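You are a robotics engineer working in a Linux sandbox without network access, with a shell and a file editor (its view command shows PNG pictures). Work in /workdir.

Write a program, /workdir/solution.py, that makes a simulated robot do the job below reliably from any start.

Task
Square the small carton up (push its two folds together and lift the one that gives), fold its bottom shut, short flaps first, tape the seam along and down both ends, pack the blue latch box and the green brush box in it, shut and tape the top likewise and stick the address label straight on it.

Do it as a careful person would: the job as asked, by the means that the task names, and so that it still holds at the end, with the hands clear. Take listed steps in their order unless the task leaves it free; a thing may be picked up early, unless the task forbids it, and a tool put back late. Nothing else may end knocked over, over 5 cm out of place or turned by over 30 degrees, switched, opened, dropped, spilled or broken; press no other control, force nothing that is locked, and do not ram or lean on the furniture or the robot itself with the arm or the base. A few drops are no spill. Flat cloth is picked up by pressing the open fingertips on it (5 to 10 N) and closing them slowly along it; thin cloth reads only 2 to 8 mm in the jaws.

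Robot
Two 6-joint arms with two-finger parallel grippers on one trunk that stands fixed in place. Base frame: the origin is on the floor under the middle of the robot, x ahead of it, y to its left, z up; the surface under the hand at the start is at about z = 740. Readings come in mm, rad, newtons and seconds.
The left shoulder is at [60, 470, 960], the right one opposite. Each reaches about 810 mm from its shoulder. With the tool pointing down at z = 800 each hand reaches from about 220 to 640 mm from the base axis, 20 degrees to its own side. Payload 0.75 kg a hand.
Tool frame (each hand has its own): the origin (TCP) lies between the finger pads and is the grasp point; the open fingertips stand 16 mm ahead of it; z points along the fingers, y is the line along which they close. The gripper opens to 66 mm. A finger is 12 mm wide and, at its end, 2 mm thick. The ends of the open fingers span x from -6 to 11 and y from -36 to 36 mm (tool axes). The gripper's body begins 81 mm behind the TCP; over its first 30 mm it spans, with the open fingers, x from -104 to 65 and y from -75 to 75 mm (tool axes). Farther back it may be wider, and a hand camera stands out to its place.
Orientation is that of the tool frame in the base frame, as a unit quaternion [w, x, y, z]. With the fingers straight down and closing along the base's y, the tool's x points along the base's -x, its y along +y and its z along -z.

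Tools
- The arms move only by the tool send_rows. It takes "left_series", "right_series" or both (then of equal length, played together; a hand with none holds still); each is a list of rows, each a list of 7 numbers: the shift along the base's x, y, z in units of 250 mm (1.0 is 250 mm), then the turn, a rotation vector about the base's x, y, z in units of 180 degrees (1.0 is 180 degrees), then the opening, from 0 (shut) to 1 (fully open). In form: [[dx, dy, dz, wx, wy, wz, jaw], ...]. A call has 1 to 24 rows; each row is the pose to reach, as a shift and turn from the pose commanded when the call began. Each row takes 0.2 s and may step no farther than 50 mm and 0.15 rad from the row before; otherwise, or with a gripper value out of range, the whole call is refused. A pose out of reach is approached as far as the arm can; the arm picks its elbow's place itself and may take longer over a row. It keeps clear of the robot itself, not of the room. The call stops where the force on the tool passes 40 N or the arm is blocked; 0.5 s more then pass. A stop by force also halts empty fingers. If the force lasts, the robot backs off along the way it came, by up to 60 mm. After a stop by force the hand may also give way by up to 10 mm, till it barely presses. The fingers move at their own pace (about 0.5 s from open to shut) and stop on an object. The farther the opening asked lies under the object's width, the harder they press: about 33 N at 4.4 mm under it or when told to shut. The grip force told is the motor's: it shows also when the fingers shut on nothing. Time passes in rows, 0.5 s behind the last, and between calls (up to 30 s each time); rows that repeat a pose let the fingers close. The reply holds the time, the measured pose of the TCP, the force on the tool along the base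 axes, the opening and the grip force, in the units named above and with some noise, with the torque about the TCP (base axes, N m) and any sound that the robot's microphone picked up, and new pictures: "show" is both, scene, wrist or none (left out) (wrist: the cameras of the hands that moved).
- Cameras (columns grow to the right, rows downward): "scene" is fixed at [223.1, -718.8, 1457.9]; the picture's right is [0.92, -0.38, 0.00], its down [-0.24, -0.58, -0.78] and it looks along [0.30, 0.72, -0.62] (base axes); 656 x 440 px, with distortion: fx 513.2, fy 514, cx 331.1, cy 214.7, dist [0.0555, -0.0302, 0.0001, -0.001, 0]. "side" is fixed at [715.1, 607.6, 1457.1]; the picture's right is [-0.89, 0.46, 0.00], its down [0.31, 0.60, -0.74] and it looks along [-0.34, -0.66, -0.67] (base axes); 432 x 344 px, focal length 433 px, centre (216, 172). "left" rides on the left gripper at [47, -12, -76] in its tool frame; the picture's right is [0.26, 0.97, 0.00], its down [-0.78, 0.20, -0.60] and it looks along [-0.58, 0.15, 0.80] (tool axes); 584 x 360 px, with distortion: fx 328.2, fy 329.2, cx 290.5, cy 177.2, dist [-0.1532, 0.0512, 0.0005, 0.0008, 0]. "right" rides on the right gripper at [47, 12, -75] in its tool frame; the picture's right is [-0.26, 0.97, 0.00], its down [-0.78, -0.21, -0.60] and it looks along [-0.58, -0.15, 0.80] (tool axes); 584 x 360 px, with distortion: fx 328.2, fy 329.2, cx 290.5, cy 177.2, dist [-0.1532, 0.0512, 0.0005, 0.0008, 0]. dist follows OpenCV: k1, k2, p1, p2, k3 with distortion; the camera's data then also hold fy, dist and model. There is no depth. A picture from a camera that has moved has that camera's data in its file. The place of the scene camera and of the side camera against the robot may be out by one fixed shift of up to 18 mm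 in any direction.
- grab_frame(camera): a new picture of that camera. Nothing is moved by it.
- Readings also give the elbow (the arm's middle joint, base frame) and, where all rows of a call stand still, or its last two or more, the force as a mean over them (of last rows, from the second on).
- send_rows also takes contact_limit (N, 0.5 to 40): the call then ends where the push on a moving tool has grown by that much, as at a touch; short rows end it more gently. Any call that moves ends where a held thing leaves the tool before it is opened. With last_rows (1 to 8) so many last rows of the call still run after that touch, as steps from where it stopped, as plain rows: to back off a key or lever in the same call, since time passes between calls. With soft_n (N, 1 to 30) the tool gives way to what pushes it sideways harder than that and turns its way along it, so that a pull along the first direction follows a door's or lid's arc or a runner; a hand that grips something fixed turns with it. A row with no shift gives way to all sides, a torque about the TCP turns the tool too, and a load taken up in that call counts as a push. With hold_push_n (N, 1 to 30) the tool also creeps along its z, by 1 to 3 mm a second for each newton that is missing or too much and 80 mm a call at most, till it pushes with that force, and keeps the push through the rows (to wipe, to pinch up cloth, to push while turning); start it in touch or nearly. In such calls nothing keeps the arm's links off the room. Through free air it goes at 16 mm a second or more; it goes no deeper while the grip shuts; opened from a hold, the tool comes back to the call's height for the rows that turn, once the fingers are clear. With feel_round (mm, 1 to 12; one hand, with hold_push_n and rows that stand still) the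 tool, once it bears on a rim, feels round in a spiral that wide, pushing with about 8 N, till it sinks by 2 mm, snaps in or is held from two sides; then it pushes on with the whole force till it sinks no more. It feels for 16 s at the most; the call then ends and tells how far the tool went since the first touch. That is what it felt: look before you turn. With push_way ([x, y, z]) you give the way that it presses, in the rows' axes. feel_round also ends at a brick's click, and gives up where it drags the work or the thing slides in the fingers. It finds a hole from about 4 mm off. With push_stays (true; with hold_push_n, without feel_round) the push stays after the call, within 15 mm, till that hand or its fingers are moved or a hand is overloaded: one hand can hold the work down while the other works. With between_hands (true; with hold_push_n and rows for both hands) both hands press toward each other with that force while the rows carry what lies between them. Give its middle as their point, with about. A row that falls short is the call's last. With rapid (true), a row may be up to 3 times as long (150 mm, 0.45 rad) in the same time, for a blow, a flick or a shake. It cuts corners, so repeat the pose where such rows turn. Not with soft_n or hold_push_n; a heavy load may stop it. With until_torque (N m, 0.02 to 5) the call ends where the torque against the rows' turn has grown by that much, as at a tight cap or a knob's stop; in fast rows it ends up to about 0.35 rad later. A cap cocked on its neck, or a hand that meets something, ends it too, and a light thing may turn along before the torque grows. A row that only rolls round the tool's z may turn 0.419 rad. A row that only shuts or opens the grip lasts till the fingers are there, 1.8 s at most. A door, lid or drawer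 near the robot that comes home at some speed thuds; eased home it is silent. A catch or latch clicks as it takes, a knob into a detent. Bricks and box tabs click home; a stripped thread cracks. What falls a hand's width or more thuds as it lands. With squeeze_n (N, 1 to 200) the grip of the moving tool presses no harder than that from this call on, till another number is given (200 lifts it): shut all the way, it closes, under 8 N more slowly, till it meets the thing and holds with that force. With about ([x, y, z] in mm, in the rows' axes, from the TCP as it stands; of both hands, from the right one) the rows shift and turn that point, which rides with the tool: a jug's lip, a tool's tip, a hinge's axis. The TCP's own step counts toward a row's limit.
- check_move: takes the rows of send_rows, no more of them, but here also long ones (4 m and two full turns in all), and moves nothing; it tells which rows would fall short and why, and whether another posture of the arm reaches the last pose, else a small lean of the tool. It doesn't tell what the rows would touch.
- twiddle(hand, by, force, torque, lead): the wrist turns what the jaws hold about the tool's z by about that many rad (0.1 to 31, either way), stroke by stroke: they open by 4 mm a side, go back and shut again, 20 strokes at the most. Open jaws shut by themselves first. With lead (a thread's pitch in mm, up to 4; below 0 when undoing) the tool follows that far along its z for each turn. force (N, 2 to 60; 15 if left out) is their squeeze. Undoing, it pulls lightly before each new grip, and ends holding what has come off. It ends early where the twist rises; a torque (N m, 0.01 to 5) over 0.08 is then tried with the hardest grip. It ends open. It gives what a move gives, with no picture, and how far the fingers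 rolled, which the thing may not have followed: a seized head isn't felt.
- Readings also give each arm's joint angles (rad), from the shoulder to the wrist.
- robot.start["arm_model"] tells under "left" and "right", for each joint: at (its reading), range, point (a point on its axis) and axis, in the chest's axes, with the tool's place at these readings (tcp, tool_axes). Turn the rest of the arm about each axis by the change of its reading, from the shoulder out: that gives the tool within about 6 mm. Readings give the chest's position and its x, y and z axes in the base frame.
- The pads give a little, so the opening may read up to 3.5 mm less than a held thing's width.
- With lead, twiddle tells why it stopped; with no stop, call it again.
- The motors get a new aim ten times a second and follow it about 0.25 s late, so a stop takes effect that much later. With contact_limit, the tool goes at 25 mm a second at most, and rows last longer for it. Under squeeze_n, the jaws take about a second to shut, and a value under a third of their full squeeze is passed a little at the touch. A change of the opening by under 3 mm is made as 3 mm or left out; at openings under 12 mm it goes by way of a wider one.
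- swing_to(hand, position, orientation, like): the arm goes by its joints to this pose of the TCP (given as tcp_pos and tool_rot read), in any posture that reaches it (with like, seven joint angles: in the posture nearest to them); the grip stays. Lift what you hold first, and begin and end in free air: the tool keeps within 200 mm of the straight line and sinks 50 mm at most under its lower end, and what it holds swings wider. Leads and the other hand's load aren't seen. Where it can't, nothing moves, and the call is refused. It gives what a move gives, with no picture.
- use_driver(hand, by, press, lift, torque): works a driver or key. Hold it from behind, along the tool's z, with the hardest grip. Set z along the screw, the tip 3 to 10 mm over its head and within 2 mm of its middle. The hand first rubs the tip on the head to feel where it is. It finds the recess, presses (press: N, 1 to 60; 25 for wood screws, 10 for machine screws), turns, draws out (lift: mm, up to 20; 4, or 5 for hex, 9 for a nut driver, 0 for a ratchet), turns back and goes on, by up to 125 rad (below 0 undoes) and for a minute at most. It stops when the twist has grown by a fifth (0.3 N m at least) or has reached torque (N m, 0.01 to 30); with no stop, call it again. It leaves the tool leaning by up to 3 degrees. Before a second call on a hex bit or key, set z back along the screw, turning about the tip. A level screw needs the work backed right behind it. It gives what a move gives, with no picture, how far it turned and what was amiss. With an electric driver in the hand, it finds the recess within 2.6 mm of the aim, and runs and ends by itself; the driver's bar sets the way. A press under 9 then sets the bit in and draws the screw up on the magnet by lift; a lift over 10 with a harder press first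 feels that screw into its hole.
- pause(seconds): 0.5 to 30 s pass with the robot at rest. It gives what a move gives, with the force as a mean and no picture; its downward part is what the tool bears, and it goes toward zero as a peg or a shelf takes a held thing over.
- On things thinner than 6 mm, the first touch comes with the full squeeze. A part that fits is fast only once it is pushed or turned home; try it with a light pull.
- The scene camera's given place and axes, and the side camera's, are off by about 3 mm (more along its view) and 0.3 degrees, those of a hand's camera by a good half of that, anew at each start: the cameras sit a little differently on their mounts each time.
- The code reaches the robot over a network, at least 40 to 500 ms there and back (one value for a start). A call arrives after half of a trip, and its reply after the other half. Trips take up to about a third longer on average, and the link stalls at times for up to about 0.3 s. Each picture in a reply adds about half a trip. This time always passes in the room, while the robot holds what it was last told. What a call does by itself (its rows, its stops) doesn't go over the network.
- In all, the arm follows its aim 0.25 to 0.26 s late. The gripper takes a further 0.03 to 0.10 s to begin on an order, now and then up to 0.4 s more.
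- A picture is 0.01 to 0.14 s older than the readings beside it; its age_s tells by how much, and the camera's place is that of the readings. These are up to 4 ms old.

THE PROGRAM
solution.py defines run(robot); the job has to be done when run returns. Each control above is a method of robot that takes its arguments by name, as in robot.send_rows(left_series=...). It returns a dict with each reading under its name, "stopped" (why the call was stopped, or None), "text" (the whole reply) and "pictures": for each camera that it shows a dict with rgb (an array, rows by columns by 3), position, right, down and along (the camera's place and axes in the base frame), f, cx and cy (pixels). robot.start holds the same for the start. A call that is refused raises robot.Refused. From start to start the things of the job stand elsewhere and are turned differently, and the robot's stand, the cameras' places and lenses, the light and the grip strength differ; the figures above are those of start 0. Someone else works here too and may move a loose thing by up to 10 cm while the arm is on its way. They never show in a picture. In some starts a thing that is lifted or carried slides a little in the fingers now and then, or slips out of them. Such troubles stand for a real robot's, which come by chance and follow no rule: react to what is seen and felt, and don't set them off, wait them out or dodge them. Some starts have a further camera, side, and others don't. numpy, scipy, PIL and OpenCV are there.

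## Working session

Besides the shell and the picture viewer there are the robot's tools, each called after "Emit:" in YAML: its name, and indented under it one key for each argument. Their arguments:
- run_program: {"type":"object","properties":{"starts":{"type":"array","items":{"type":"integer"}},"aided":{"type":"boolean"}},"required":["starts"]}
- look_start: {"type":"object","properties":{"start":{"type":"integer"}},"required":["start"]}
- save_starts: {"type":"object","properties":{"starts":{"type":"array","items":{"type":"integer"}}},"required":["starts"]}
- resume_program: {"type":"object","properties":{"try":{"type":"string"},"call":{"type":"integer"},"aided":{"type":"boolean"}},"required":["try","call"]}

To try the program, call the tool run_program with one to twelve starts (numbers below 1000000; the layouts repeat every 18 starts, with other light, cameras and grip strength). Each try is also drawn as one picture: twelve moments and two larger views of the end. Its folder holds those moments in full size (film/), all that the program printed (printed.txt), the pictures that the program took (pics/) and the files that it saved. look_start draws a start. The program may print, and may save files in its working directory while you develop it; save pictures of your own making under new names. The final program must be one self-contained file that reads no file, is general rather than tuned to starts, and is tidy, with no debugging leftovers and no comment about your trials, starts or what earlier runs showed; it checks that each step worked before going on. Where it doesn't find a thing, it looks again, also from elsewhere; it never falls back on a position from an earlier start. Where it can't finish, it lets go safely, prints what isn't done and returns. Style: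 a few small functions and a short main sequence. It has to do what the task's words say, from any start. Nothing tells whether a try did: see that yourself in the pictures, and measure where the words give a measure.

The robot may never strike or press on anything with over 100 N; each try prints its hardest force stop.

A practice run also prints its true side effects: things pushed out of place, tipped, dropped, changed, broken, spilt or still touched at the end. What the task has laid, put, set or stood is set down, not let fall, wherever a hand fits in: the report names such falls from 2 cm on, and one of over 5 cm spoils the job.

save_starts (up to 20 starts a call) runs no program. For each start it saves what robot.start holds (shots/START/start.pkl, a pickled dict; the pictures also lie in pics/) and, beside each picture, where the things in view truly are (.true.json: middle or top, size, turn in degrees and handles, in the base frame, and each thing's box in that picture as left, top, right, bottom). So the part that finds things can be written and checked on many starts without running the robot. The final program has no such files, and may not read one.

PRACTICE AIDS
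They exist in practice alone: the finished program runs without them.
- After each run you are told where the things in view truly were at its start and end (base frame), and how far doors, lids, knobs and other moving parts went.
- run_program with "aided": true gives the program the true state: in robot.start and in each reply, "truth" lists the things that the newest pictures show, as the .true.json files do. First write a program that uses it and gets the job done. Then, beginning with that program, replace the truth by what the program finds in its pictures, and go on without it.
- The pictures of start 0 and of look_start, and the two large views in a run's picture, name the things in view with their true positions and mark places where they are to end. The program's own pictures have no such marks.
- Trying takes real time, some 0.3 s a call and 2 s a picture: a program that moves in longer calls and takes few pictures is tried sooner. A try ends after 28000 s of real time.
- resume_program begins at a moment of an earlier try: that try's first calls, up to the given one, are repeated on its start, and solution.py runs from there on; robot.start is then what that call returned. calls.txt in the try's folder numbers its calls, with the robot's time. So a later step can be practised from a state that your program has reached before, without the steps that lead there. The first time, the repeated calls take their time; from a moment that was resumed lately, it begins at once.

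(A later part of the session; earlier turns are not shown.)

View /workdir/tmp/a.png

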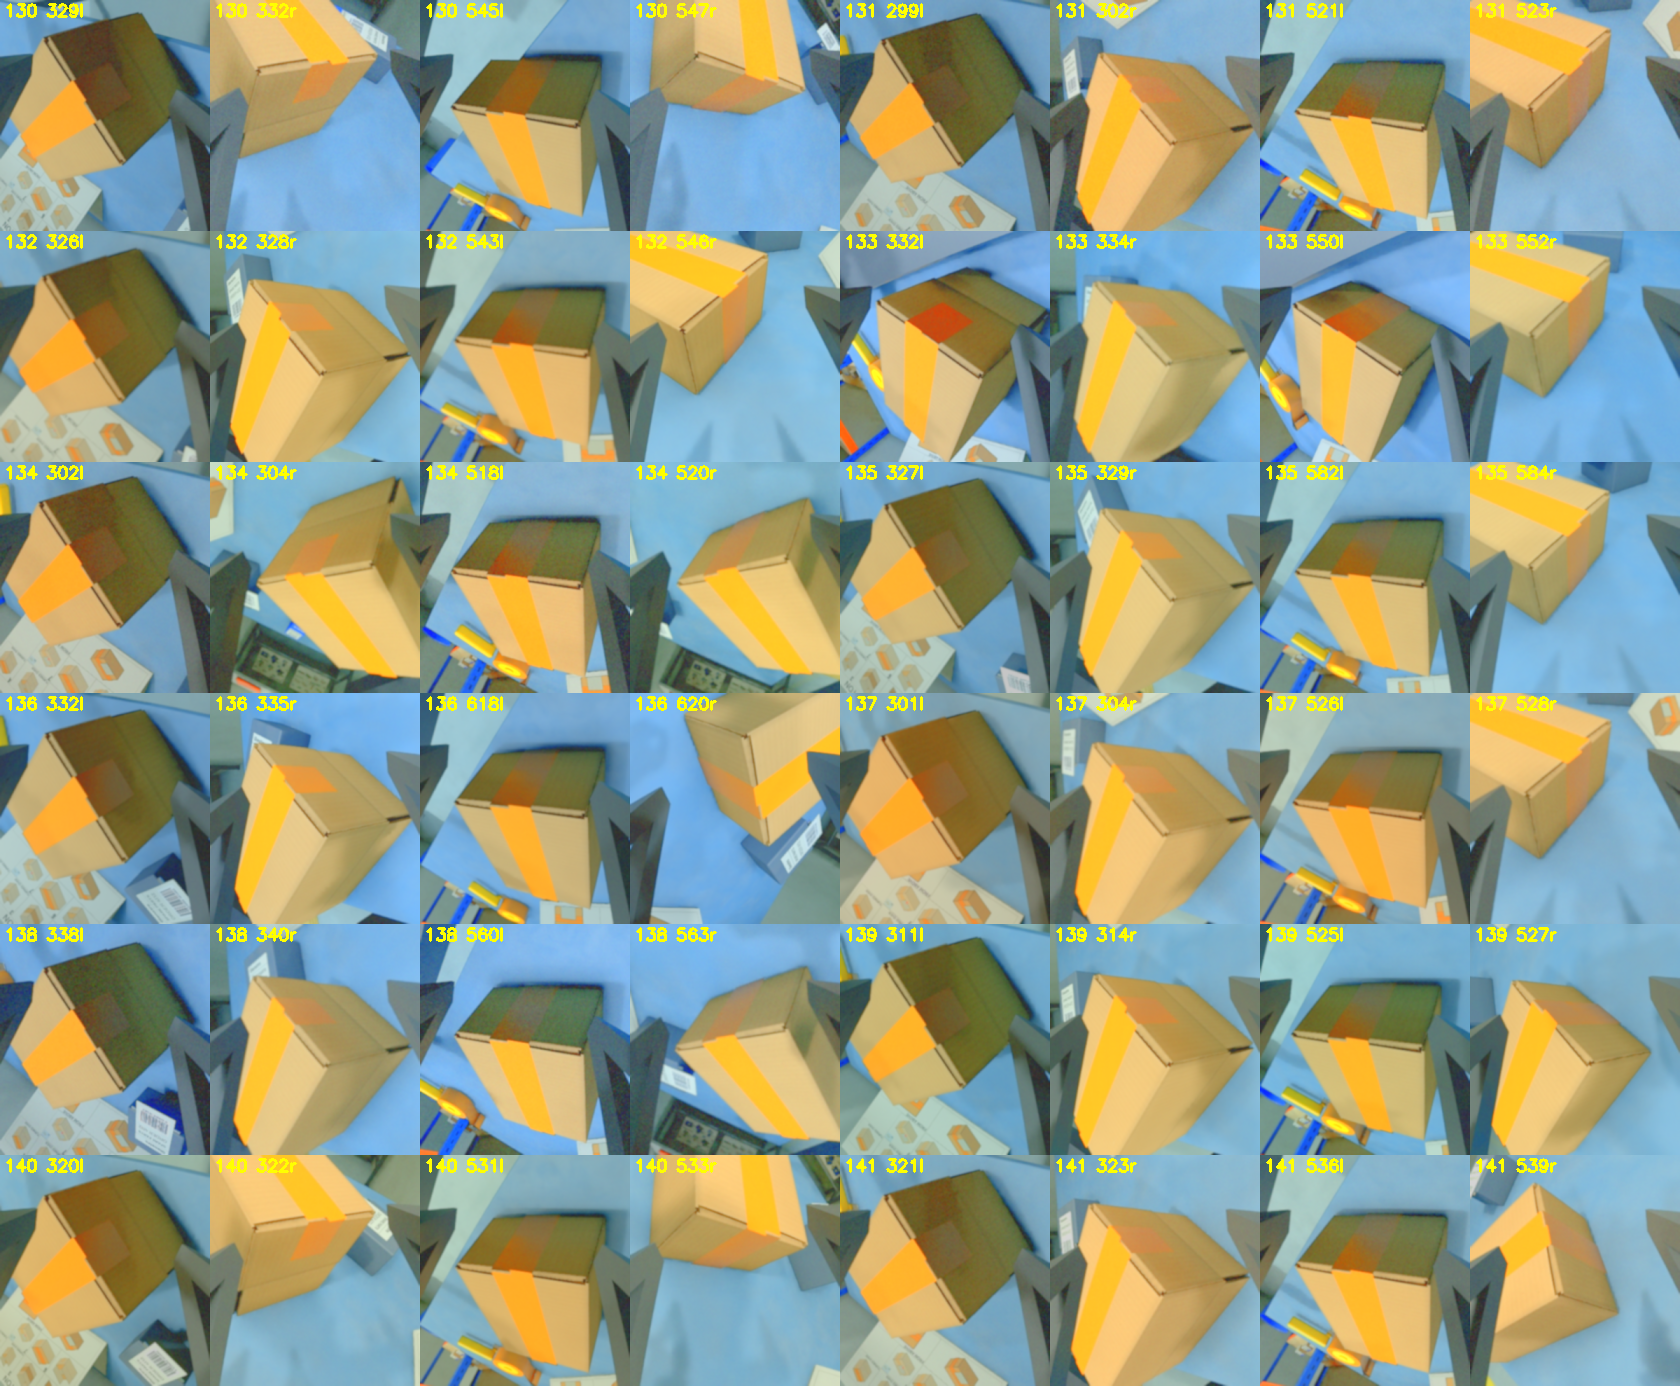

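```bash
cd /workdir; ls runs/062_start138/pics | grep png | tr '\n' ' '; cat > tmp/lab.py <<'E'
import sys, glob, json, numpy as np, cv2
run=sys.argv[1]; starts=sys.argv[2].split(',')
rows=[]
def num(f): return int(f.split('/')[-1].split('_')[0])
for s in starts:
    fs=sorted(glob.glob(f'runs/{run}_start{s}/pics/*_left.png')+glob.glob(f'runs/{run}_start{s}/pics/*_right.png'),key=num)[2:]
    ims=[cv2.imread(f) for f in fs]
    # the last picture that shows both a blue and a green box near the middle, and the last with much white there
    def col(im):
        i=im[20:300,150:440].astype(float)+6; b,g,r=i.transpose(2,0,1)
        return min(((b>2.3*r)&(b>1.7*g)).sum(),((g>1.5*r)&(g>1.25*b)).sum())
    k=[i for i,im in enumerate(ims) if col(im)>150]
    def white(im):
        i=im[60:300,190:400].astype(float)+6
        return ((i.min(2)>.8*i.max(2))&(i.max(2)>.8*np.percentile(im.max(2),98))).sum()
    w=[i for i in range(len(ims)-14,len(ims)) if white(ims[i])>2500]
    for i in (k[-1],w[-1]):
        im=cv2.GaussianBlur(ims[i][0:330,127:457].astype(float),(0,0),.6)+3
        im=np.uint8(np.clip((im/np.percentile(im,98))**.6*240,0,255)); im=cv2.resize(im,None,fx=.8,fy=.8,interpolation=cv2.INTER_AREA)
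        cv2.putText(im,f'{s} {num(fs[i])}',(4,16),0,.55,(0,0,255),2); rows.append(im)
C=6
while len(rows)%C: rows.append(rows[0]*0)
cv2.imwrite('tmp/a.png',np.vstack([np.hstack(rows[i:i+C]) for i in range(0,len(rows),C)]))
E
python3 tmp/lab.py 062 130,131,132,133,134,135,136,137,138,139,140,141
```

```text
000_left.png 000_right.png 000_scene.png 000_side.png 005_right.png 008_right.png 015_left.png 017_left.png 020_left.png 025_left.png 027_left.png 030_left.png 034_left.png 038_left.png 044_left.png 047_left.png 054_right.png 056_right.png 060_right.png 064_right.png 067_right.png 069_right.png 075_right.png 086_left.png 105_left.png 125_right.png 136_right.png 146_right.png 182_left.png 183_right.png 198_left.png 199_right.png 218_left.png 219_right.png 250_left.png 251_right.png 263_left.png 264_right.png 271_right.png 285_left.png 335_left.png 336_right.png 338_left.png 340_right.png 359_left.png 360_right.png 370_left.png 371_right.png 388_left.png 389_right.png 394_left.png 398_left.png 403_left.png 420_left.png 425_left.png 443_left.png 470_left.png 471_right.png 484_left.png 485_right.png 489_right.png 503_left.png 557_left.png 558_right.png 560_left.png 563_right.png 571_left.png 572_right.png 578_left.png 618_right.png 620_right.png 625_right.png 627_right.png 629_right.png 632_right.png 634_right.png 637_right.png 640_right.png 657_right.png 659_right.png 661_right.png 664_right.png 666_right.png 668_right.png 671_right.png 
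```

View /workdir/tmp/a.png

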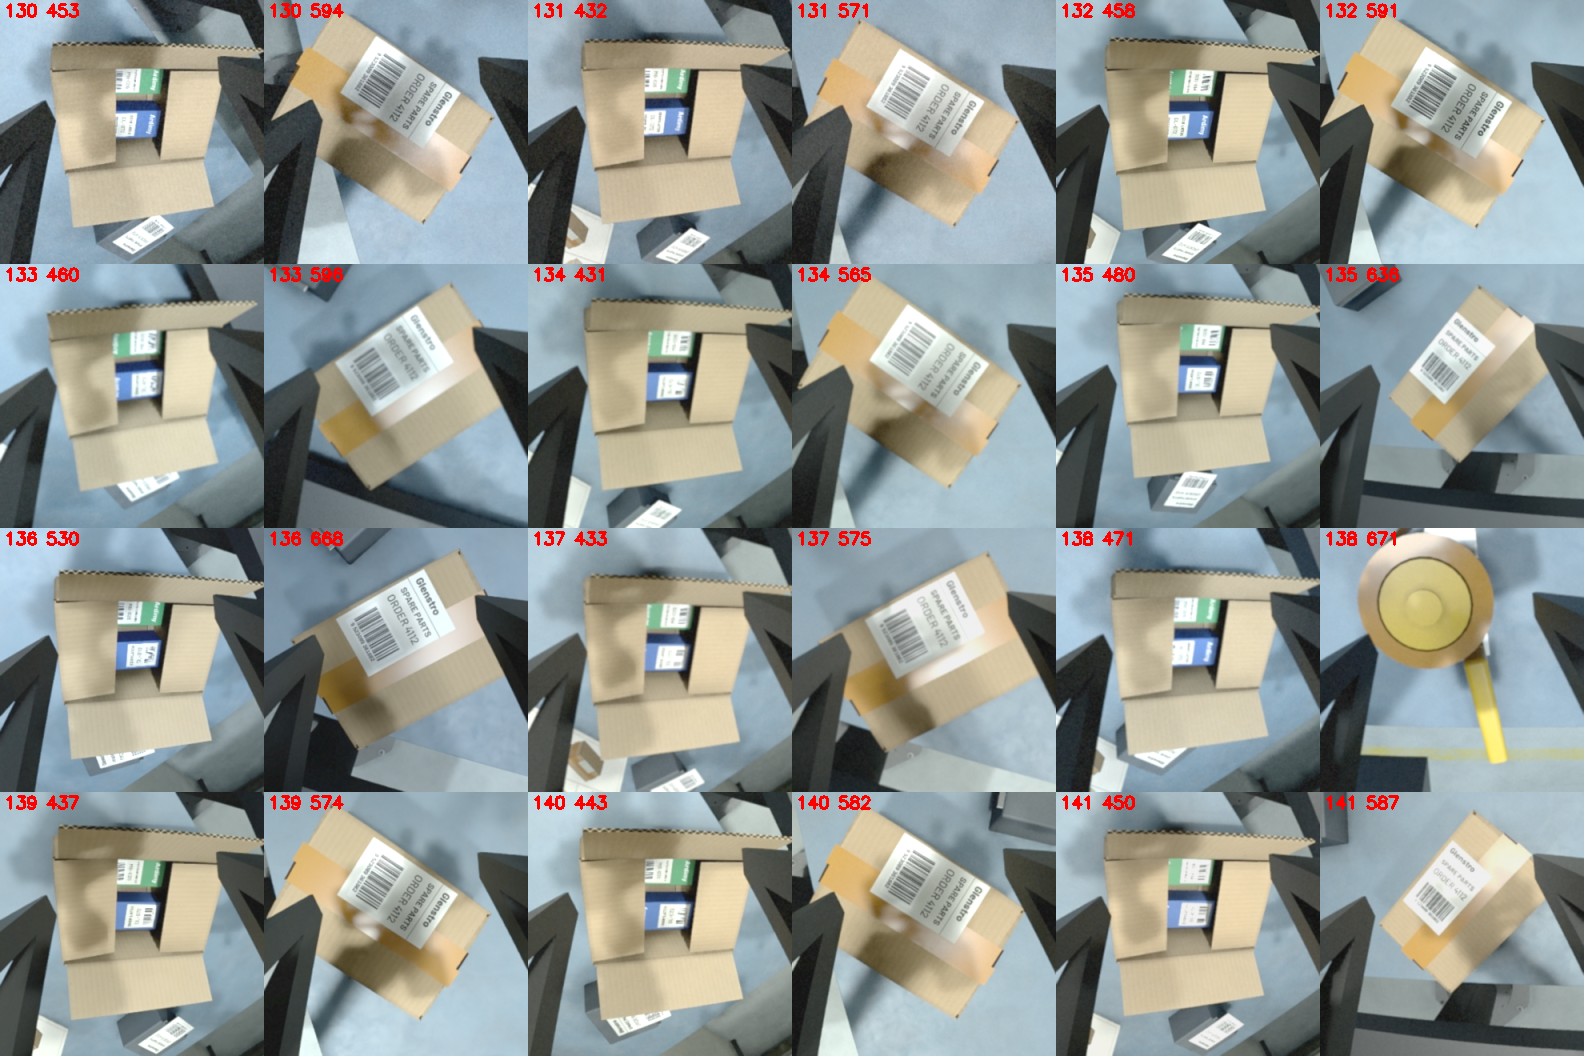

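Emit:
run_program:
  starts: [142,143,144,145,146,147,160,161,162,163,164,165]

```text
start 142: the program ran to its end; ended at 1467 s after 525 calls; force stops 0; side effects: none; picture: runs/063_start142/film.png
truly, at the start (base frame, mm): small carton middle [359.0, -152.0, 742.0], turned -93.0 degrees; blue latch box middle [374.0, 44.0, 760.0], turned -78.0 degrees; small carton inside top [314.0, -149.0, 818.0], turned -93.0 degrees; green brush box middle [449.0, 236.0, 756.0], turned 169.0 degrees; address label middle [546.0, 125.0, 815.0], turned -80.0 degrees; small carton left wall middle [360.0, -117.0, 748.0], turned to 2.0 degrees (shut 90.0, open 0.0); small carton left bottom flap middle [276.0, -112.0, 748.0], turned to 0.0 degrees (shut 90.0, open 0.0); small carton front bottom flap middle [270.0, -147.0, 742.0], turned to 0.0 degrees (shut 90.0, open 0.0); small carton left top flap middle [445.0, -121.0, 748.0], turned to 0.0 degrees (shut 90.0, open 0.0); small carton front top flap middle [447.0, -156.0, 742.0], turned to 0.0 degrees (shut 90.0, open 0.0); small carton back wall middle [351.0, -301.0, 751.0], turned to 178.0 degrees (shut 90.0, open 0.0); small carton back bottom flap middle [262.0, -297.0, 751.0], turned to 0.0 degrees (shut 90.0, open 0.0); label feeder middle [572.0, 130.0, 777.0], turned -80.0 degrees; small carton back top flap middle [439.0, -306.0, 751.0], turned to 0.0 degrees (shut 90.0, open 0.0); small carton right wall middle [349.0, -337.0, 744.0], turned to 2.0 degrees (shut 90.0, open 0.0); small carton right bottom flap middle [264.0, -332.0, 744.0], turned to -0.0 degrees (shut 90.0, open 0.0)
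truly, at the end (base frame, mm): small carton middle [341.0, -152.0, 793.0], turned 134.0 degrees; blue latch box middle [414.0, -71.0, 767.0], turned -136.0 degrees; small carton inside top [396.0, -98.0, 748.0], turned 134.0 degrees; address label middle [423.0, -72.0, 845.0], turned -135.0 degrees; small carton front top flap middle [369.0, -125.0, 843.0], turned to 90.1 degrees (shut 90.0, open 0.0); small carton left top flap middle [445.0, -150.0, 835.0], turned to 96.2 degrees (shut 90.0, open 0.0); small carton left wall middle [472.0, -176.0, 792.0], turned to 87.5 degrees (shut 90.0, open 0.0); yellow tape gun middle [519.0, -506.0, 769.0], turned 11.0 degrees; small carton back top flap middle [419.0, -66.0, 843.0], turned to 90.3 degrees (shut 90.0, open 0.0); small carton front bottom flap middle [369.0, -125.0, 742.0], turned to 89.9 degrees (shut 90.0, open 0.0); small carton left bottom flap middle [444.0, -150.0, 746.0], turned to 89.7 degrees (shut 90.0, open 0.0); small carton back wall middle [447.0, -40.0, 792.0], turned to 92.5 degrees (shut 90.0, open 0.0); small carton back bottom flap middle [419.0, -67.0, 742.0], turned to 89.9 degrees (shut 90.0, open 0.0); label feeder middle [572.0, 130.0, 777.0], turned -80.0 degrees
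truly, parts that move: small carton left wall turns from 90 (shut) to 0 (open) degrees: 2 at the start, 2 to 135 on the way, 87.5 at the end; small carton left bottom flap turns from 90 (shut) to 0 (open) degrees: 0 at the start, 0 to 165 on the way, 89.7 at the end; small carton front bottom flap turns from 90 (shut) to 0 (open) degrees: 0 at the start, -67.2 to 90.5 on the way, 89.9 at the end; small carton left top flap turns from 90 (shut) to 0 (open) degrees: 0 at the start, 0 to 165.1 on the way, 96.2 at the end; small carton front top flap turns from 90 (shut) to 0 (open) degrees: 0 at the start, -67.7 to 90.5 on the way, 90.1 at the end; small carton back wall turns from 90 (shut) to 0 (open) degrees: 178 at the start, 45 to 178 on the way, 92.5 at the end; small carton back bottom flap turns from 90 (shut) to 0 (open) degrees: 0 at the start, -68.6 to 90.4 on the way, 89.9 at the end; small carton back top flap turns from 90 (shut) to 0 (open) degrees: 0 at the start, -67.7 to 90.4 on the way, 90.3 at the end
The carton is packed, taped and labelled.

start 143: the program ran to its end; ended at 1506 s after 518 calls; force stops 0; side effects: none; picture: runs/063_start143/film.png
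truly, at the start (base frame, mm): small carton middle [400.0, -125.0, 742.0], turned -77.0 degrees; blue latch box middle [422.0, 107.0, 760.0], turned 121.0 degrees; small carton inside top [357.0, -135.0, 818.0], turned -77.0 degrees; green brush box middle [515.0, 225.0, 756.0], turned -126.0 degrees; address label middle [633.0, 80.0, 815.0], turned -127.0 degrees; small carton back bottom flap middle [348.0, -291.0, 751.0], turned to 0.0 degrees (shut 90.0, open 0.0); small carton back wall middle [435.0, -270.0, 751.0], turned to 178.0 degrees (shut 90.0, open 0.0); small carton front bottom flap middle [314.0, -145.0, 742.0], turned to 0.0 degrees (shut 90.0, open 0.0); small carton left bottom flap middle [309.0, -110.0, 748.0], turned to 0.0 degrees (shut 90.0, open 0.0); small carton left wall middle [392.0, -90.0, 748.0], turned to 2.0 degrees (shut 90.0, open 0.0); small carton back top flap middle [521.0, -250.0, 751.0], turned to 0.0 degrees (shut 90.0, open 0.0); small carton front top flap middle [487.0, -104.0, 742.0], turned to 0.0 degrees (shut 90.0, open 0.0); small carton left top flap middle [475.0, -71.0, 748.0], turned to 0.0 degrees (shut 90.0, open 0.0); label feeder middle [654.0, 64.0, 777.0], turned -127.0 degrees; yellow tape gun middle [520.0, -511.0, 769.0], turned 22.0 degrees
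truly, at the end (base frame, mm): small carton middle [339.0, -158.0, 793.0], turned 135.0 degrees; small carton inside top [394.0, -104.0, 748.0], turned 135.0 degrees; green brush box middle [368.0, -126.0, 763.0], turned -137.0 degrees; address label middle [418.0, -78.0, 845.0], turned -135.0 degrees; small carton front top flap middle [366.0, -131.0, 843.0], turned to 90.1 degrees (shut 90.0, open 0.0); small carton left top flap middle [442.0, -155.0, 835.0], turned to 96.2 degrees (shut 90.0, open 0.0); small carton left wall middle [470.0, -181.0, 792.0], turned to 87.5 degrees (shut 90.0, open 0.0); small carton back top flap middle [417.0, -72.0, 843.0], turned to 90.4 degrees (shut 90.0, open 0.0); small carton front bottom flap middle [366.0, -131.0, 742.0], turned to 89.9 degrees (shut 90.0, open 0.0); yellow tape gun middle [526.0, -514.0, 769.0], turned 22.0 degrees; small carton right top flap middle [341.0, -48.0, 836.0], turned to 94.5 degrees (shut 90.0, open 0.0); small carton left bottom flap middle [442.0, -155.0, 746.0], turned to 89.7 degrees (shut 90.0, open 0.0); small carton right wall middle [313.0, -22.0, 792.0], turned to 87.5 degrees (shut 90.0, open 0.0); small carton back wall middle [444.0, -45.0, 792.0], turned to 92.5 degrees (shut 90.0, open 0.0); small carton back bottom flap middle [417.0, -72.0, 742.0], turned to 89.9 degrees (shut 90.0, open 0.0)
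truly, parts that move: small carton back bottom flap turns from 90 (shut) to 0 (open) degrees: 0 at the start, -69 to 90.5 on the way, 89.9 at the end; small carton back wall turns from 90 (shut) to 0 (open) degrees: 178 at the start, 45 to 178 on the way, 92.5 at the end; small carton front bottom flap turns from 90 (shut) to 0 (open) degrees: 0 at the start, -66.1 to 90.5 on the way, 89.9 at the end; small carton left bottom flap turns from 90 (shut) to 0 (open) degrees: 0 at the start, 0 to 165.9 on the way, 89.7 at the end; small carton left wall turns from 90 (shut) to 0 (open) degrees: 2 at the start, 2 to 135 on the way, 87.5 at the end; small carton back top flap turns from 90 (shut) to 0 (open) degrees: 0 at the start, -66.7 to 90.4 on the way, 90.4 at the end; small carton front top flap turns from 90 (shut) to 0 (open) degrees: 0 at the start, -67.8 to 90.5 on the way, 90.1 at the end; small carton left top flap turns from 90 (shut) to 0 (open) degrees: 0 at the start, 0 to 165.2 on the way, 96.2 at the end
The carton is packed, taped and labelled.

start 144: the program ran to its end; ended at 1436 s after 566 calls; force stops 0; side effects: none; picture: runs/063_start144/film.png
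truly, at the start (base frame, mm): blue latch box middle [537.0, 102.0, 760.0], turned -81.0 degrees; small carton inside top [242.0, 14.0, 818.0], turned -87.0 degrees; green brush box middle [317.0, 254.0, 756.0], turned -62.0 degrees; address label middle [548.0, 232.0, 815.0], turned -72.0 degrees; small carton back wall middle [295.0, -133.0, 751.0], turned to 178.0 degrees (shut 90.0, open 0.0); small carton back bottom flap middle [207.0, -139.0, 751.0], turned to 0.0 degrees (shut 90.0, open 0.0); small carton left wall middle [285.0, 51.0, 748.0], turned to 2.0 degrees (shut 90.0, open 0.0); small carton front bottom flap middle [198.0, 11.0, 742.0], turned to 0.0 degrees (shut 90.0, open 0.0); small carton back top flap middle [384.0, -128.0, 751.0], turned to 0.0 degrees (shut 90.0, open 0.0); small carton left bottom flap middle [200.0, 46.0, 748.0], turned to 0.0 degrees (shut 90.0, open 0.0); small carton front top flap middle [375.0, 21.0, 742.0], turned to 0.0 degrees (shut 90.0, open 0.0); small carton left top flap middle [370.0, 56.0, 748.0], turned to 0.0 degrees (shut 90.0, open 0.0); label feeder middle [573.0, 240.0, 777.0], turned -72.0 degrees
truly, at the end (base frame, mm): small carton middle [342.0, -154.0, 792.0], turned 133.0 degrees; blue latch box middle [418.0, -75.0, 767.0], turned -140.0 degrees; small carton inside top [398.0, -102.0, 748.0], turned 133.0 degrees; green brush box middle [366.0, -121.0, 763.0], turned 41.0 degrees; address label middle [424.0, -79.0, 845.0], turned -137.0 degrees; yellow tape gun middle [433.0, -462.0, 769.0], turned 35.0 degrees; small carton front top flap middle [370.0, -128.0, 843.0], turned to 90.1 degrees (shut 90.0, open 0.0); small carton left top flap middle [445.0, -154.0, 835.0], turned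 to 95.8 degrees (shut 90.0, open 0.0); small carton left wall middle [472.0, -181.0, 792.0], turned to 87.5 degrees (shut 90.0, open 0.0); small carton back top flap middle [422.0, -71.0, 843.0], turned to 90.4 degrees (shut 90.0, open 0.0); small carton front bottom flap middle [370.0, -128.0, 742.0], turned to 90.0 degrees (shut 90.0, open 0.0); small carton left bottom flap middle [445.0, -154.0, 745.0], turned to 89.7 degrees (shut 90.0, open 0.0); small carton right top flap middle [346.0, -44.0, 836.0], turned to 94.6 degrees (shut 90.0, open 0.0); label feeder middle [573.0, 240.0, 777.0], turned -72.0 degrees; small carton right wall middle [319.0, -18.0, 792.0], turned to 87.5 degrees (shut 90.0, open 0.0); small carton back wall middle [449.0, -45.0, 792.0], turned to 92.5 degrees (shut 90.0, open 0.0)
truly, parts that move: small carton back wall turns from 90 (shut) to 0 (open) degrees: 178 at the start, 45 to 178 on the way, 92.5 at the end; small carton back bottom flap turns from 90 (shut) to 0 (open) degrees: 0 at the start, -68.7 to 90.4 on the way, 90 at the end; small carton left wall turns from 90 (shut) to 0 (open) degrees: 2 at the start, 2 to 135 on the way, 87.5 at the end; small carton front bottom flap turns from 90 (shut) to 0 (open) degrees: 0 at the start, -65.3 to 90.5 on the way, 90 at the end; small carton back top flap turns from 90 (shut) to 0 (open) degrees: 0 at the start, -66 to 90.4 on the way, 90.4 at the end; small carton left bottom flap turns from 90 (shut) to 0 (open) degrees: 0 at the start, 0 to 165.6 on the way, 89.7 at the end; small carton front top flap turns from 90 (shut) to 0 (open) degrees: 0 at the start, -67.9 to 90.5 on the way, 90.1 at the end; small carton left top flap turns from 90 (shut) to 0 (open) degrees: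 0 at the start, 0 to 166.3 on the way, 95.8 at the end
Trying to pack the blue box: the blue box is not in the fingers.
The carton is packed, taped and labelled.

start 145: the program ran to its end; ended at 1483 s after 571 calls; force stops 1, the hardest at 40 N; side effects: none; picture: runs/063_start145/film.png
truly, at the start (base frame, mm): small carton middle [438.0, -84.0, 742.0], turned -119.0 degrees; blue latch box middle [360.0, 152.0, 760.0], turned 55.0 degrees; small carton inside top [399.0, -62.0, 818.0], turned -119.0 degrees; green brush box middle [539.0, 93.0, 756.0], turned 82.0 degrees; address label middle [484.0, 229.0, 815.0], turned -72.0 degrees; small carton back wall middle [366.0, -215.0, 751.0], turned to 178.0 degrees (shut 90.0, open 0.0); small carton back bottom flap middle [288.0, -172.0, 751.0], turned to 0.0 degrees (shut 90.0, open 0.0); small carton back top flap middle [444.0, -258.0, 751.0], turned to 0.0 degrees (shut 90.0, open 0.0); small carton right bottom flap middle [275.0, -205.0, 744.0], turned to -0.0 degrees (shut 90.0, open 0.0); label feeder middle [509.0, 237.0, 777.0], turned -72.0 degrees; small carton left wall middle [455.0, -53.0, 748.0], turned to 2.0 degrees (shut 90.0, open 0.0); small carton front bottom flap middle [361.0, -41.0, 742.0], turned to 0.0 degrees (shut 90.0, open 0.0); small carton front top flap middle [516.0, -127.0, 742.0], turned to 0.0 degrees (shut 90.0, open 0.0); small carton left bottom flap middle [381.0, -12.0, 748.0], turned to 0.0 degrees (shut 90.0, open 0.0); small carton left top flap middle [530.0, -94.0, 748.0], turned to 0.0 degrees (shut 90.0, open 0.0); carton leaflet middle [750.0, -131.0, 873.0], turned -86.0 degrees
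truly, at the end (base frame, mm): small carton middle [343.0, -153.0, 793.0], turned 134.0 degrees; blue latch box middle [418.0, -73.0, 767.0], turned 44.0 degrees; small carton inside top [398.0, -99.0, 748.0], turned 134.0 degrees; green brush box middle [369.0, -121.0, 763.0], turned 44.0 degrees; address label middle [423.0, -71.0, 845.0], turned -135.0 degrees; small carton front top flap middle [370.0, -126.0, 843.0], turned to 90.1 degrees (shut 90.0, open 0.0); small carton left top flap middle [446.0, -151.0, 836.0], turned to 95.2 degrees (shut 90.0, open 0.0); label feeder middle [509.0, 237.0, 777.0], turned -72.0 degrees; yellow tape gun middle [472.0, -513.0, 769.0], turned -5.0 degrees; small carton left wall middle [474.0, -177.0, 792.0], turned to 87.5 degrees (shut 90.0, open 0.0); small carton back top flap middle [421.0, -68.0, 843.0], turned to 90.3 degrees (shut 90.0, open 0.0); small carton front bottom flap middle [370.0, -126.0, 742.0], turned to 89.9 degrees (shut 90.0, open 0.0); small carton left bottom flap middle [446.0, -151.0, 746.0], turned to 89.7 degrees (shut 90.0, open 0.0); small carton right top flap middle [345.0, -43.0, 837.0], turned to 94.0 degrees (shut 90.0, open 0.0); small carton right wall middle [318.0, -17.0, 792.0], turned to 87.5 degrees (shut 90.0, open 0.0); small carton back wall middle [448.0, -41.0, 792.0], turned to 92.5 degrees (shut 90.0, open 0.0)
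truly, parts that move: small carton back wall turns from 90 (shut) to 0 (open) degrees: 178 at the start, 45 to 178 on the way, 92.5 at the end; small carton back bottom flap turns from 90 (shut) to 0 (open) degrees: 0 at the start, -68 to 90.4 on the way, 89.9 at the end; small carton back top flap turns from 90 (shut) to 0 (open) degrees: 0 at the start, -67.5 to 90.4 on the way, 90.3 at the end; small carton right bottom flap turns from 90 (shut) to 0 (open) degrees: -0 at the start, -4.9 to 162.8 on the way, 89.7 at the end; small carton left wall turns from 90 (shut) to 0 (open) degrees: 2 at the start, 2 to 135 on the way, 87.5 at the end; small carton front bottom flap turns from 90 (shut) to 0 (open) degrees: 0 at the start, -66.3 to 90.5 on the way, 89.9 at the end; small carton front top flap turns from 90 (shut) to 0 (open) degrees: 0 at the start, -68.2 to 90.5 on the way, 90.1 at the end; small carton left bottom flap turns from 90 (shut) to 0 (open) degrees: 0 at the start, 0 to 163.9 on the way, 89.7 at the end
The carton is packed, taped and labelled.

start 146: the program ran to its end; ended at 1662 s after 578 calls; force stops 0; side effects: none; picture: runs/063_start146/film.png
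truly, at the start (base frame, mm): small carton middle [437.0, -281.0, 742.0], turned -90.0 degrees; blue latch box middle [279.0, -82.0, 760.0], turned -36.0 degrees; small carton inside top [393.0, -281.0, 818.0], turned -90.0 degrees; green brush box middle [351.0, 115.0, 756.0], turned 119.0 degrees; address label middle [537.0, -43.0, 815.0], turned -59.0 degrees; small carton back wall middle [438.0, -431.0, 751.0], turned to 178.0 degrees (shut 90.0, open 0.0); small carton back bottom flap middle [349.0, -431.0, 751.0], turned to 0.0 degrees (shut 90.0, open 0.0); small carton left wall middle [437.0, -246.0, 748.0], turned to 2.0 degrees (shut 90.0, open 0.0); small carton back top flap middle [527.0, -430.0, 751.0], turned to 0.0 degrees (shut 90.0, open 0.0); small carton right wall middle [438.0, -466.0, 744.0], turned to 2.0 degrees (shut 90.0, open 0.0); small carton front bottom flap middle [349.0, -281.0, 742.0], turned to 0.0 degrees (shut 90.0, open 0.0); small carton front top flap middle [526.0, -280.0, 742.0], turned to 0.0 degrees (shut 90.0, open 0.0); small carton left bottom flap middle [352.0, -246.0, 748.0], turned to 0.0 degrees (shut 90.0, open 0.0); small carton right bottom flap middle [353.0, -466.0, 744.0], turned to -0.0 degrees (shut 90.0, open 0.0); small carton left top flap middle [522.0, -245.0, 748.0], turned to 0.0 degrees (shut 90.0, open 0.0); small carton right top flap middle [523.0, -465.0, 744.0], turned to -0.0 degrees (shut 90.0, open 0.0)
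truly, at the end (base frame, mm): small carton middle [288.0, -5.0, 793.0], turned 144.0 degrees; blue latch box middle [347.0, 87.0, 767.0], turned 53.0 degrees; small carton inside top [333.0, 57.0, 748.0], turned 144.0 degrees; green brush box middle [304.0, 33.0, 763.0], turned -127.0 degrees; address label middle [305.0, 34.0, 845.0], turned 54.0 degrees; small carton right top flap middle [271.0, 103.0, 836.0], turned to 94.4 degrees (shut 90.0, open 0.0); small carton back top flap middle [350.0, 92.0, 843.0], turned to 90.0 degrees (shut 90.0, open 0.0); small carton back wall middle [373.0, 123.0, 792.0], turned to 92.5 degrees (shut 90.0, open 0.0); small carton right wall middle [240.0, 125.0, 792.0], turned to 87.5 degrees (shut 90.0, open 0.0); small carton right bottom flap middle [271.0, 103.0, 746.0], turned to 89.7 degrees (shut 90.0, open 0.0); small carton front top flap middle [310.0, 26.0, 843.0], turned to 90.3 degrees (shut 90.0, open 0.0); small carton back bottom flap middle [350.0, 92.0, 742.0], turned to 89.9 degrees (shut 90.0, open 0.0); small carton left top flap middle [389.0, 14.0, 837.0], turned to 94.0 degrees (shut 90.0, open 0.0); small carton left wall middle [421.0, -7.0, 792.0], turned to 87.5 degrees (shut 90.0, open 0.0); small carton front bottom flap middle [310.0, 26.0, 742.0], turned to 89.9 degrees (shut 90.0, open 0.0)
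truly, parts that move: small carton back wall turns from 90 (shut) to 0 (open) degrees: 178 at the start, 45 to 178 on the way, 92.5 at the end; small carton back bottom flap turns from 90 (shut) to 0 (open) degrees: 0 at the start, -68.4 to 90.5 on the way, 89.9 at the end; small carton left wall turns from 90 (shut) to 0 (open) degrees: 2 at the start, 2 to 135 on the way, 87.5 at the end; small carton back top flap turns from 90 (shut) to 0 (open) degrees: 0 at the start, -68.3 to 90.4 on the way, 90 at the end; small carton right wall turns from 90 (shut) to 0 (open) degrees: 2 at the start, 2 to 135 on the way, 87.5 at the end; small carton front bottom flap turns from 90 (shut) to 0 (open) degrees: 0 at the start, -67.7 to 90.5 on the way, 89.9 at the end; small carton front top flap turns from 90 (shut) to 0 (open) degrees: 0 at the start, -67.8 to 90.4 on the way, 90.3 at the end; small carton left bottom flap turns from 90 (shut) to 0 (open) degrees: 0 at the start, 0 to 165.2 on the way, 89.7 at the end
Trying to tape the bottom: the tape gun has slipped out of the right hand.
The carton is packed, taped and labelled.

start 147: the program ran to its end; ended at 1539 s after 534 calls; force stops 0; side effects: none; picture: runs/063_start147/film.png
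truly, at the start (base frame, mm): small carton middle [392.0, -154.0, 742.0], turned -72.0 degrees; blue latch box middle [308.0, 186.0, 760.0], turned 28.0 degrees; small carton inside top [350.0, -168.0, 818.0], turned -72.0 degrees; green brush box middle [290.0, 360.0, 756.0], turned -15.0 degrees; address label middle [469.0, 243.0, 815.0], turned -83.0 degrees; label feeder middle [495.0, 246.0, 777.0], turned -83.0 degrees; small carton left bottom flap middle [301.0, -148.0, 748.0], turned to 0.0 degrees (shut 90.0, open 0.0); small carton left wall middle [381.0, -121.0, 748.0], turned to 2.0 degrees (shut 90.0, open 0.0); small carton front bottom flap middle [308.0, -182.0, 742.0], turned to 0.0 degrees (shut 90.0, open 0.0); small carton left top flap middle [462.0, -94.0, 748.0], turned to 0.0 degrees (shut 90.0, open 0.0); small carton front top flap middle [477.0, -126.0, 742.0], turned to 0.0 degrees (shut 90.0, open 0.0); small carton back bottom flap middle [355.0, -324.0, 751.0], turned to 0.0 degrees (shut 90.0, open 0.0); small carton back wall middle [440.0, -296.0, 751.0], turned to 178.0 degrees (shut 90.0, open 0.0); small carton right bottom flap middle [370.0, -356.0, 744.0], turned to -0.0 degrees (shut 90.0, open 0.0); small carton right wall middle [451.0, -330.0, 744.0], turned to 2.0 degrees (shut 90.0, open 0.0); small carton back top flap middle [524.0, -268.0, 751.0], turned to 0.0 degrees (shut 90.0, open 0.0)
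truly, at the end (base frame, mm): small carton middle [315.0, -159.0, 793.0], turned 135.0 degrees; blue latch box middle [389.0, -81.0, 767.0], turned 45.0 degrees; small carton inside top [369.0, -105.0, 748.0], turned 135.0 degrees; green brush box middle [341.0, -130.0, 763.0], turned 45.0 degrees; address label middle [393.0, -80.0, 845.0], turned -135.0 degrees; small carton front top flap middle [342.0, -132.0, 843.0], turned to 90.1 degrees (shut 90.0, open 0.0); small carton left top flap middle [419.0, -156.0, 836.0], turned to 95.1 degrees (shut 90.0, open 0.0); small carton left wall middle [447.0, -182.0, 792.0], turned to 87.8 degrees (shut 90.0, open 0.0); label feeder middle [495.0, 246.0, 777.0], turned -83.0 degrees; yellow tape gun middle [473.0, -505.0, 769.0], turned 3.0 degrees; small carton back top flap middle [393.0, -74.0, 843.0], turned to 90.4 degrees (shut 90.0, open 0.0); small carton left bottom flap middle [419.0, -156.0, 746.0], turned to 89.7 degrees (shut 90.0, open 0.0); small carton front bottom flap middle [342.0, -132.0, 742.0], turned to 89.9 degrees (shut 90.0, open 0.0); small carton right top flap middle [316.0, -50.0, 836.0], turned to 94.7 degrees (shut 90.0, open 0.0); small carton back wall middle [419.0, -46.0, 792.0], turned to 92.2 degrees (shut 90.0, open 0.0); small carton right wall middle [288.0, -24.0, 792.0], turned to 87.8 degrees (shut 90.0, open 0.0)
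truly, parts that move: small carton left bottom flap turns from 90 (shut) to 0 (open) degrees: 0 at the start, 0 to 164.9 on the way, 89.7 at the end; small carton left wall turns from 90 (shut) to 0 (open) degrees: 2 at the start, 2 to 135 on the way, 87.8 at the end; small carton front bottom flap turns from 90 (shut) to 0 (open) degrees: 0 at the start, -67.9 to 90.5 on the way, 89.9 at the end; small carton left top flap turns from 90 (shut) to 0 (open) degrees: 0 at the start, 0 to 163.6 on the way, 95.1 at the end; small carton front top flap turns from 90 (shut) to 0 (open) degrees: 0 at the start, -68.4 to 90.5 on the way, 90.1 at the end; small carton back bottom flap turns from 90 (shut) to 0 (open) degrees: 0 at the start, -67.5 to 90.5 on the way, 89.9 at the end; small carton back wall turns from 90 (shut) to 0 (open) degrees: 178 at the start, 45 to 178 on the way, 92.2 at the end; small carton right bottom flap turns from 90 (shut) to 0 (open) degrees: -0 at the start, -4.4 to 162 on the way, 89.7 at the end
The carton is packed, taped and labelled.

start 160: the program ran to its end; ended at 1360 s after 513 calls; force stops 0; side effects: none; picture: runs/063_start160/film.png
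truly, at the start (base frame, mm): small carton middle [359.0, -152.0, 742.0], turned -93.0 degrees; blue latch box middle [374.0, 44.0, 760.0], turned -78.0 degrees; small carton inside top [314.0, -149.0, 818.0], turned -93.0 degrees; green brush box middle [449.0, 237.0, 756.0], turned 169.0 degrees; address label middle [546.0, 125.0, 815.0], turned -80.0 degrees; small carton back wall middle [351.0, -301.0, 751.0], turned to 178.0 degrees (shut 90.0, open 0.0); small carton left wall middle [360.0, -116.0, 748.0], turned to 2.0 degrees (shut 90.0, open 0.0); small carton front top flap middle [447.0, -156.0, 742.0], turned to 0.0 degrees (shut 90.0, open 0.0); small carton left top flap middle [445.0, -121.0, 748.0], turned to 0.0 degrees (shut 90.0, open 0.0); small carton back top flap middle [440.0, -306.0, 751.0], turned to 0.0 degrees (shut 90.0, open 0.0); small carton front bottom flap middle [270.0, -147.0, 742.0], turned to 0.0 degrees (shut 90.0, open 0.0); small carton left bottom flap middle [276.0, -112.0, 748.0], turned to 0.0 degrees (shut 90.0, open 0.0); small carton back bottom flap middle [262.0, -297.0, 751.0], turned to 0.0 degrees (shut 90.0, open 0.0); small carton right wall middle [349.0, -336.0, 744.0], turned to 2.0 degrees (shut 90.0, open 0.0); small carton right top flap middle [434.0, -341.0, 744.0], turned to -0.0 degrees (shut 90.0, open 0.0); small carton right bottom flap middle [264.0, -332.0, 744.0], turned to -0.0 degrees (shut 90.0, open 0.0)
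truly, at the end (base frame, mm): small carton middle [344.0, -160.0, 792.0], turned 136.0 degrees; blue latch box middle [417.0, -77.0, 767.0], turned -137.0 degrees; small carton inside top [398.0, -105.0, 748.0], turned 136.0 degrees; green brush box middle [370.0, -127.0, 763.0], turned -135.0 degrees; address label middle [424.0, -83.0, 845.0], turned -134.0 degrees; small carton front top flap middle [371.0, -133.0, 843.0], turned to 90.2 degrees (shut 90.0, open 0.0); small carton left top flap middle [448.0, -155.0, 836.0], turned to 95.5 degrees (shut 90.0, open 0.0); small carton left wall middle [476.0, -181.0, 792.0], turned to 87.8 degrees (shut 90.0, open 0.0); yellow tape gun middle [516.0, -511.0, 769.0], turned 11.0 degrees; small carton back top flap middle [421.0, -73.0, 843.0], turned to 90.4 degrees (shut 90.0, open 0.0); small carton front bottom flap middle [371.0, -133.0, 742.0], turned to 90.0 degrees (shut 90.0, open 0.0); small carton right top flap middle [344.0, -51.0, 836.0], turned to 94.1 degrees (shut 90.0, open 0.0); small carton left bottom flap middle [448.0, -155.0, 745.0], turned to 89.7 degrees (shut 90.0, open 0.0); small carton right wall middle [316.0, -25.0, 792.0], turned to 87.8 degrees (shut 90.0, open 0.0); small carton back wall middle [448.0, -46.0, 792.0], turned to 92.2 degrees (shut 90.0, open 0.0); small carton right bottom flap middle [344.0, -51.0, 745.0], turned to 89.7 degrees (shut 90.0, open 0.0)
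truly, parts that move: small carton back wall turns from 90 (shut) to 0 (open) degrees: 178 at the start, 45 to 178 on the way, 92.2 at the end; small carton left wall turns from 90 (shut) to 0 (open) degrees: 2 at the start, 2 to 135 on the way, 87.8 at the end; small carton front top flap turns from 90 (shut) to 0 (open) degrees: 0 at the start, -68.6 to 90.5 on the way, 90.2 at the end; small carton left top flap turns from 90 (shut) to 0 (open) degrees: 0 at the start, 0 to 164.3 on the way, 95.5 at the end; small carton back top flap turns from 90 (shut) to 0 (open) degrees: 0 at the start, -67.5 to 90.4 on the way, 90.4 at the end; small carton front bottom flap turns from 90 (shut) to 0 (open) degrees: 0 at the start, -67.1 to 90.4 on the way, 90 at the end; small carton left bottom flap turns from 90 (shut) to 0 (open) degrees: 0 at the start, 0 to 162.3 on the way, 89.7 at the end; small carton back bottom flap turns from 90 (shut) to 0 (open) degrees: 0 at the start, -68.9 to 90.4 on the way, 90 at the end
The carton is packed, taped and labelled.

start 161: the program ran to its end; ended at 1401 s after 522 calls; force stops 0; side effects: none; picture: runs/063_start161/film.png
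truly, at the start (base frame, mm): small carton middle [400.0, -125.0, 742.0], turned -77.0 degrees; blue latch box middle [422.0, 107.0, 760.0], turned 121.0 degrees; small carton inside top [357.0, -135.0, 818.0], turned -77.0 degrees; green brush box middle [515.0, 225.0, 756.0], turned -126.0 degrees; address label middle [633.0, 80.0, 815.0], turned -127.0 degrees; small carton left bottom flap middle [309.0, -110.0, 748.0], turned to 0.0 degrees (shut 90.0, open 0.0); small carton front bottom flap middle [314.0, -145.0, 742.0], turned to 0.0 degrees (shut 90.0, open 0.0); small carton left wall middle [392.0, -90.0, 748.0], turned to 2.0 degrees (shut 90.0, open 0.0); small carton back bottom flap middle [348.0, -291.0, 751.0], turned to 0.0 degrees (shut 90.0, open 0.0); small carton back wall middle [435.0, -270.0, 751.0], turned to 178.0 degrees (shut 90.0, open 0.0); small carton left top flap middle [475.0, -71.0, 748.0], turned to 0.0 degrees (shut 90.0, open 0.0); small carton right bottom flap middle [360.0, -324.0, 744.0], turned to -0.0 degrees (shut 90.0, open 0.0); small carton front top flap middle [487.0, -104.0, 742.0], turned to 0.0 degrees (shut 90.0, open 0.0); small carton right wall middle [443.0, -305.0, 744.0], turned to 2.0 degrees (shut 90.0, open 0.0); small carton back top flap middle [521.0, -250.0, 751.0], turned to 0.0 degrees (shut 90.0, open 0.0); small carton right top flap middle [525.0, -285.0, 744.0], turned to -0.0 degrees (shut 90.0, open 0.0)
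truly, at the end (base frame, mm): small carton middle [340.0, -151.0, 793.0], turned 135.0 degrees; blue latch box middle [414.0, -69.0, 767.0], turned -138.0 degrees; small carton inside top [394.0, -97.0, 748.0], turned 135.0 degrees; green brush box middle [368.0, -120.0, 763.0], turned -135.0 degrees; address label middle [418.0, -72.0, 845.0], turned -134.0 degrees; small carton front top flap middle [367.0, -124.0, 843.0], turned to 90.2 degrees (shut 90.0, open 0.0); small carton left top flap middle [443.0, -148.0, 835.0], turned to 96.4 degrees (shut 90.0, open 0.0); small carton left wall middle [471.0, -174.0, 792.0], turned to 87.7 degrees (shut 90.0, open 0.0); small carton back top flap middle [417.0, -65.0, 843.0], turned to 90.5 degrees (shut 90.0, open 0.0); yellow tape gun middle [524.0, -514.0, 769.0], turned 22.0 degrees; small carton front bottom flap middle [367.0, -124.0, 742.0], turned to 89.9 degrees (shut 90.0, open 0.0); small carton left bottom flap middle [443.0, -148.0, 746.0], turned to 89.7 degrees (shut 90.0, open 0.0); small carton back wall middle [444.0, -38.0, 792.0], turned to 92.3 degrees (shut 90.0, open 0.0); small carton back bottom flap middle [417.0, -65.0, 742.0], turned to 89.9 degrees (shut 90.0, open 0.0)
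truly, parts that move: small carton left bottom flap turns from 90 (shut) to 0 (open) degrees: 0 at the start, 0 to 163.9 on the way, 89.7 at the end; small carton front bottom flap turns from 90 (shut) to 0 (open) degrees: 0 at the start, -65.6 to 90.5 on the way, 89.9 at the end; small carton left wall turns from 90 (shut) to 0 (open) degrees: 2 at the start, 2 to 135 on the way, 87.7 at the end; small carton back bottom flap turns from 90 (shut) to 0 (open) degrees: 0 at the start, -68.5 to 90.4 on the way, 89.9 at the end; small carton back wall turns from 90 (shut) to 0 (open) degrees: 178 at the start, 45 to 178 on the way, 92.3 at the end; small carton left top flap turns from 90 (shut) to 0 (open) degrees: 0 at the start, 0 to 166.2 on the way, 96.4 at the end; small carton right bottom flap turns from 90 (shut) to 0 (open) degrees: -0 at the start, -4.5 to 161.7 on the way, 89.7 at the end; small carton front top flap turns from 90 (shut) to 0 (open) degrees: 0 at the start, -69.3 to 90.5 on the way, 90.2 at the end
The carton is packed, taped and labelled.

start 162: the program ran to its end; ended at 1476 s after 532 calls; force stops 0; side effects: none; picture: runs/063_start162/film.png
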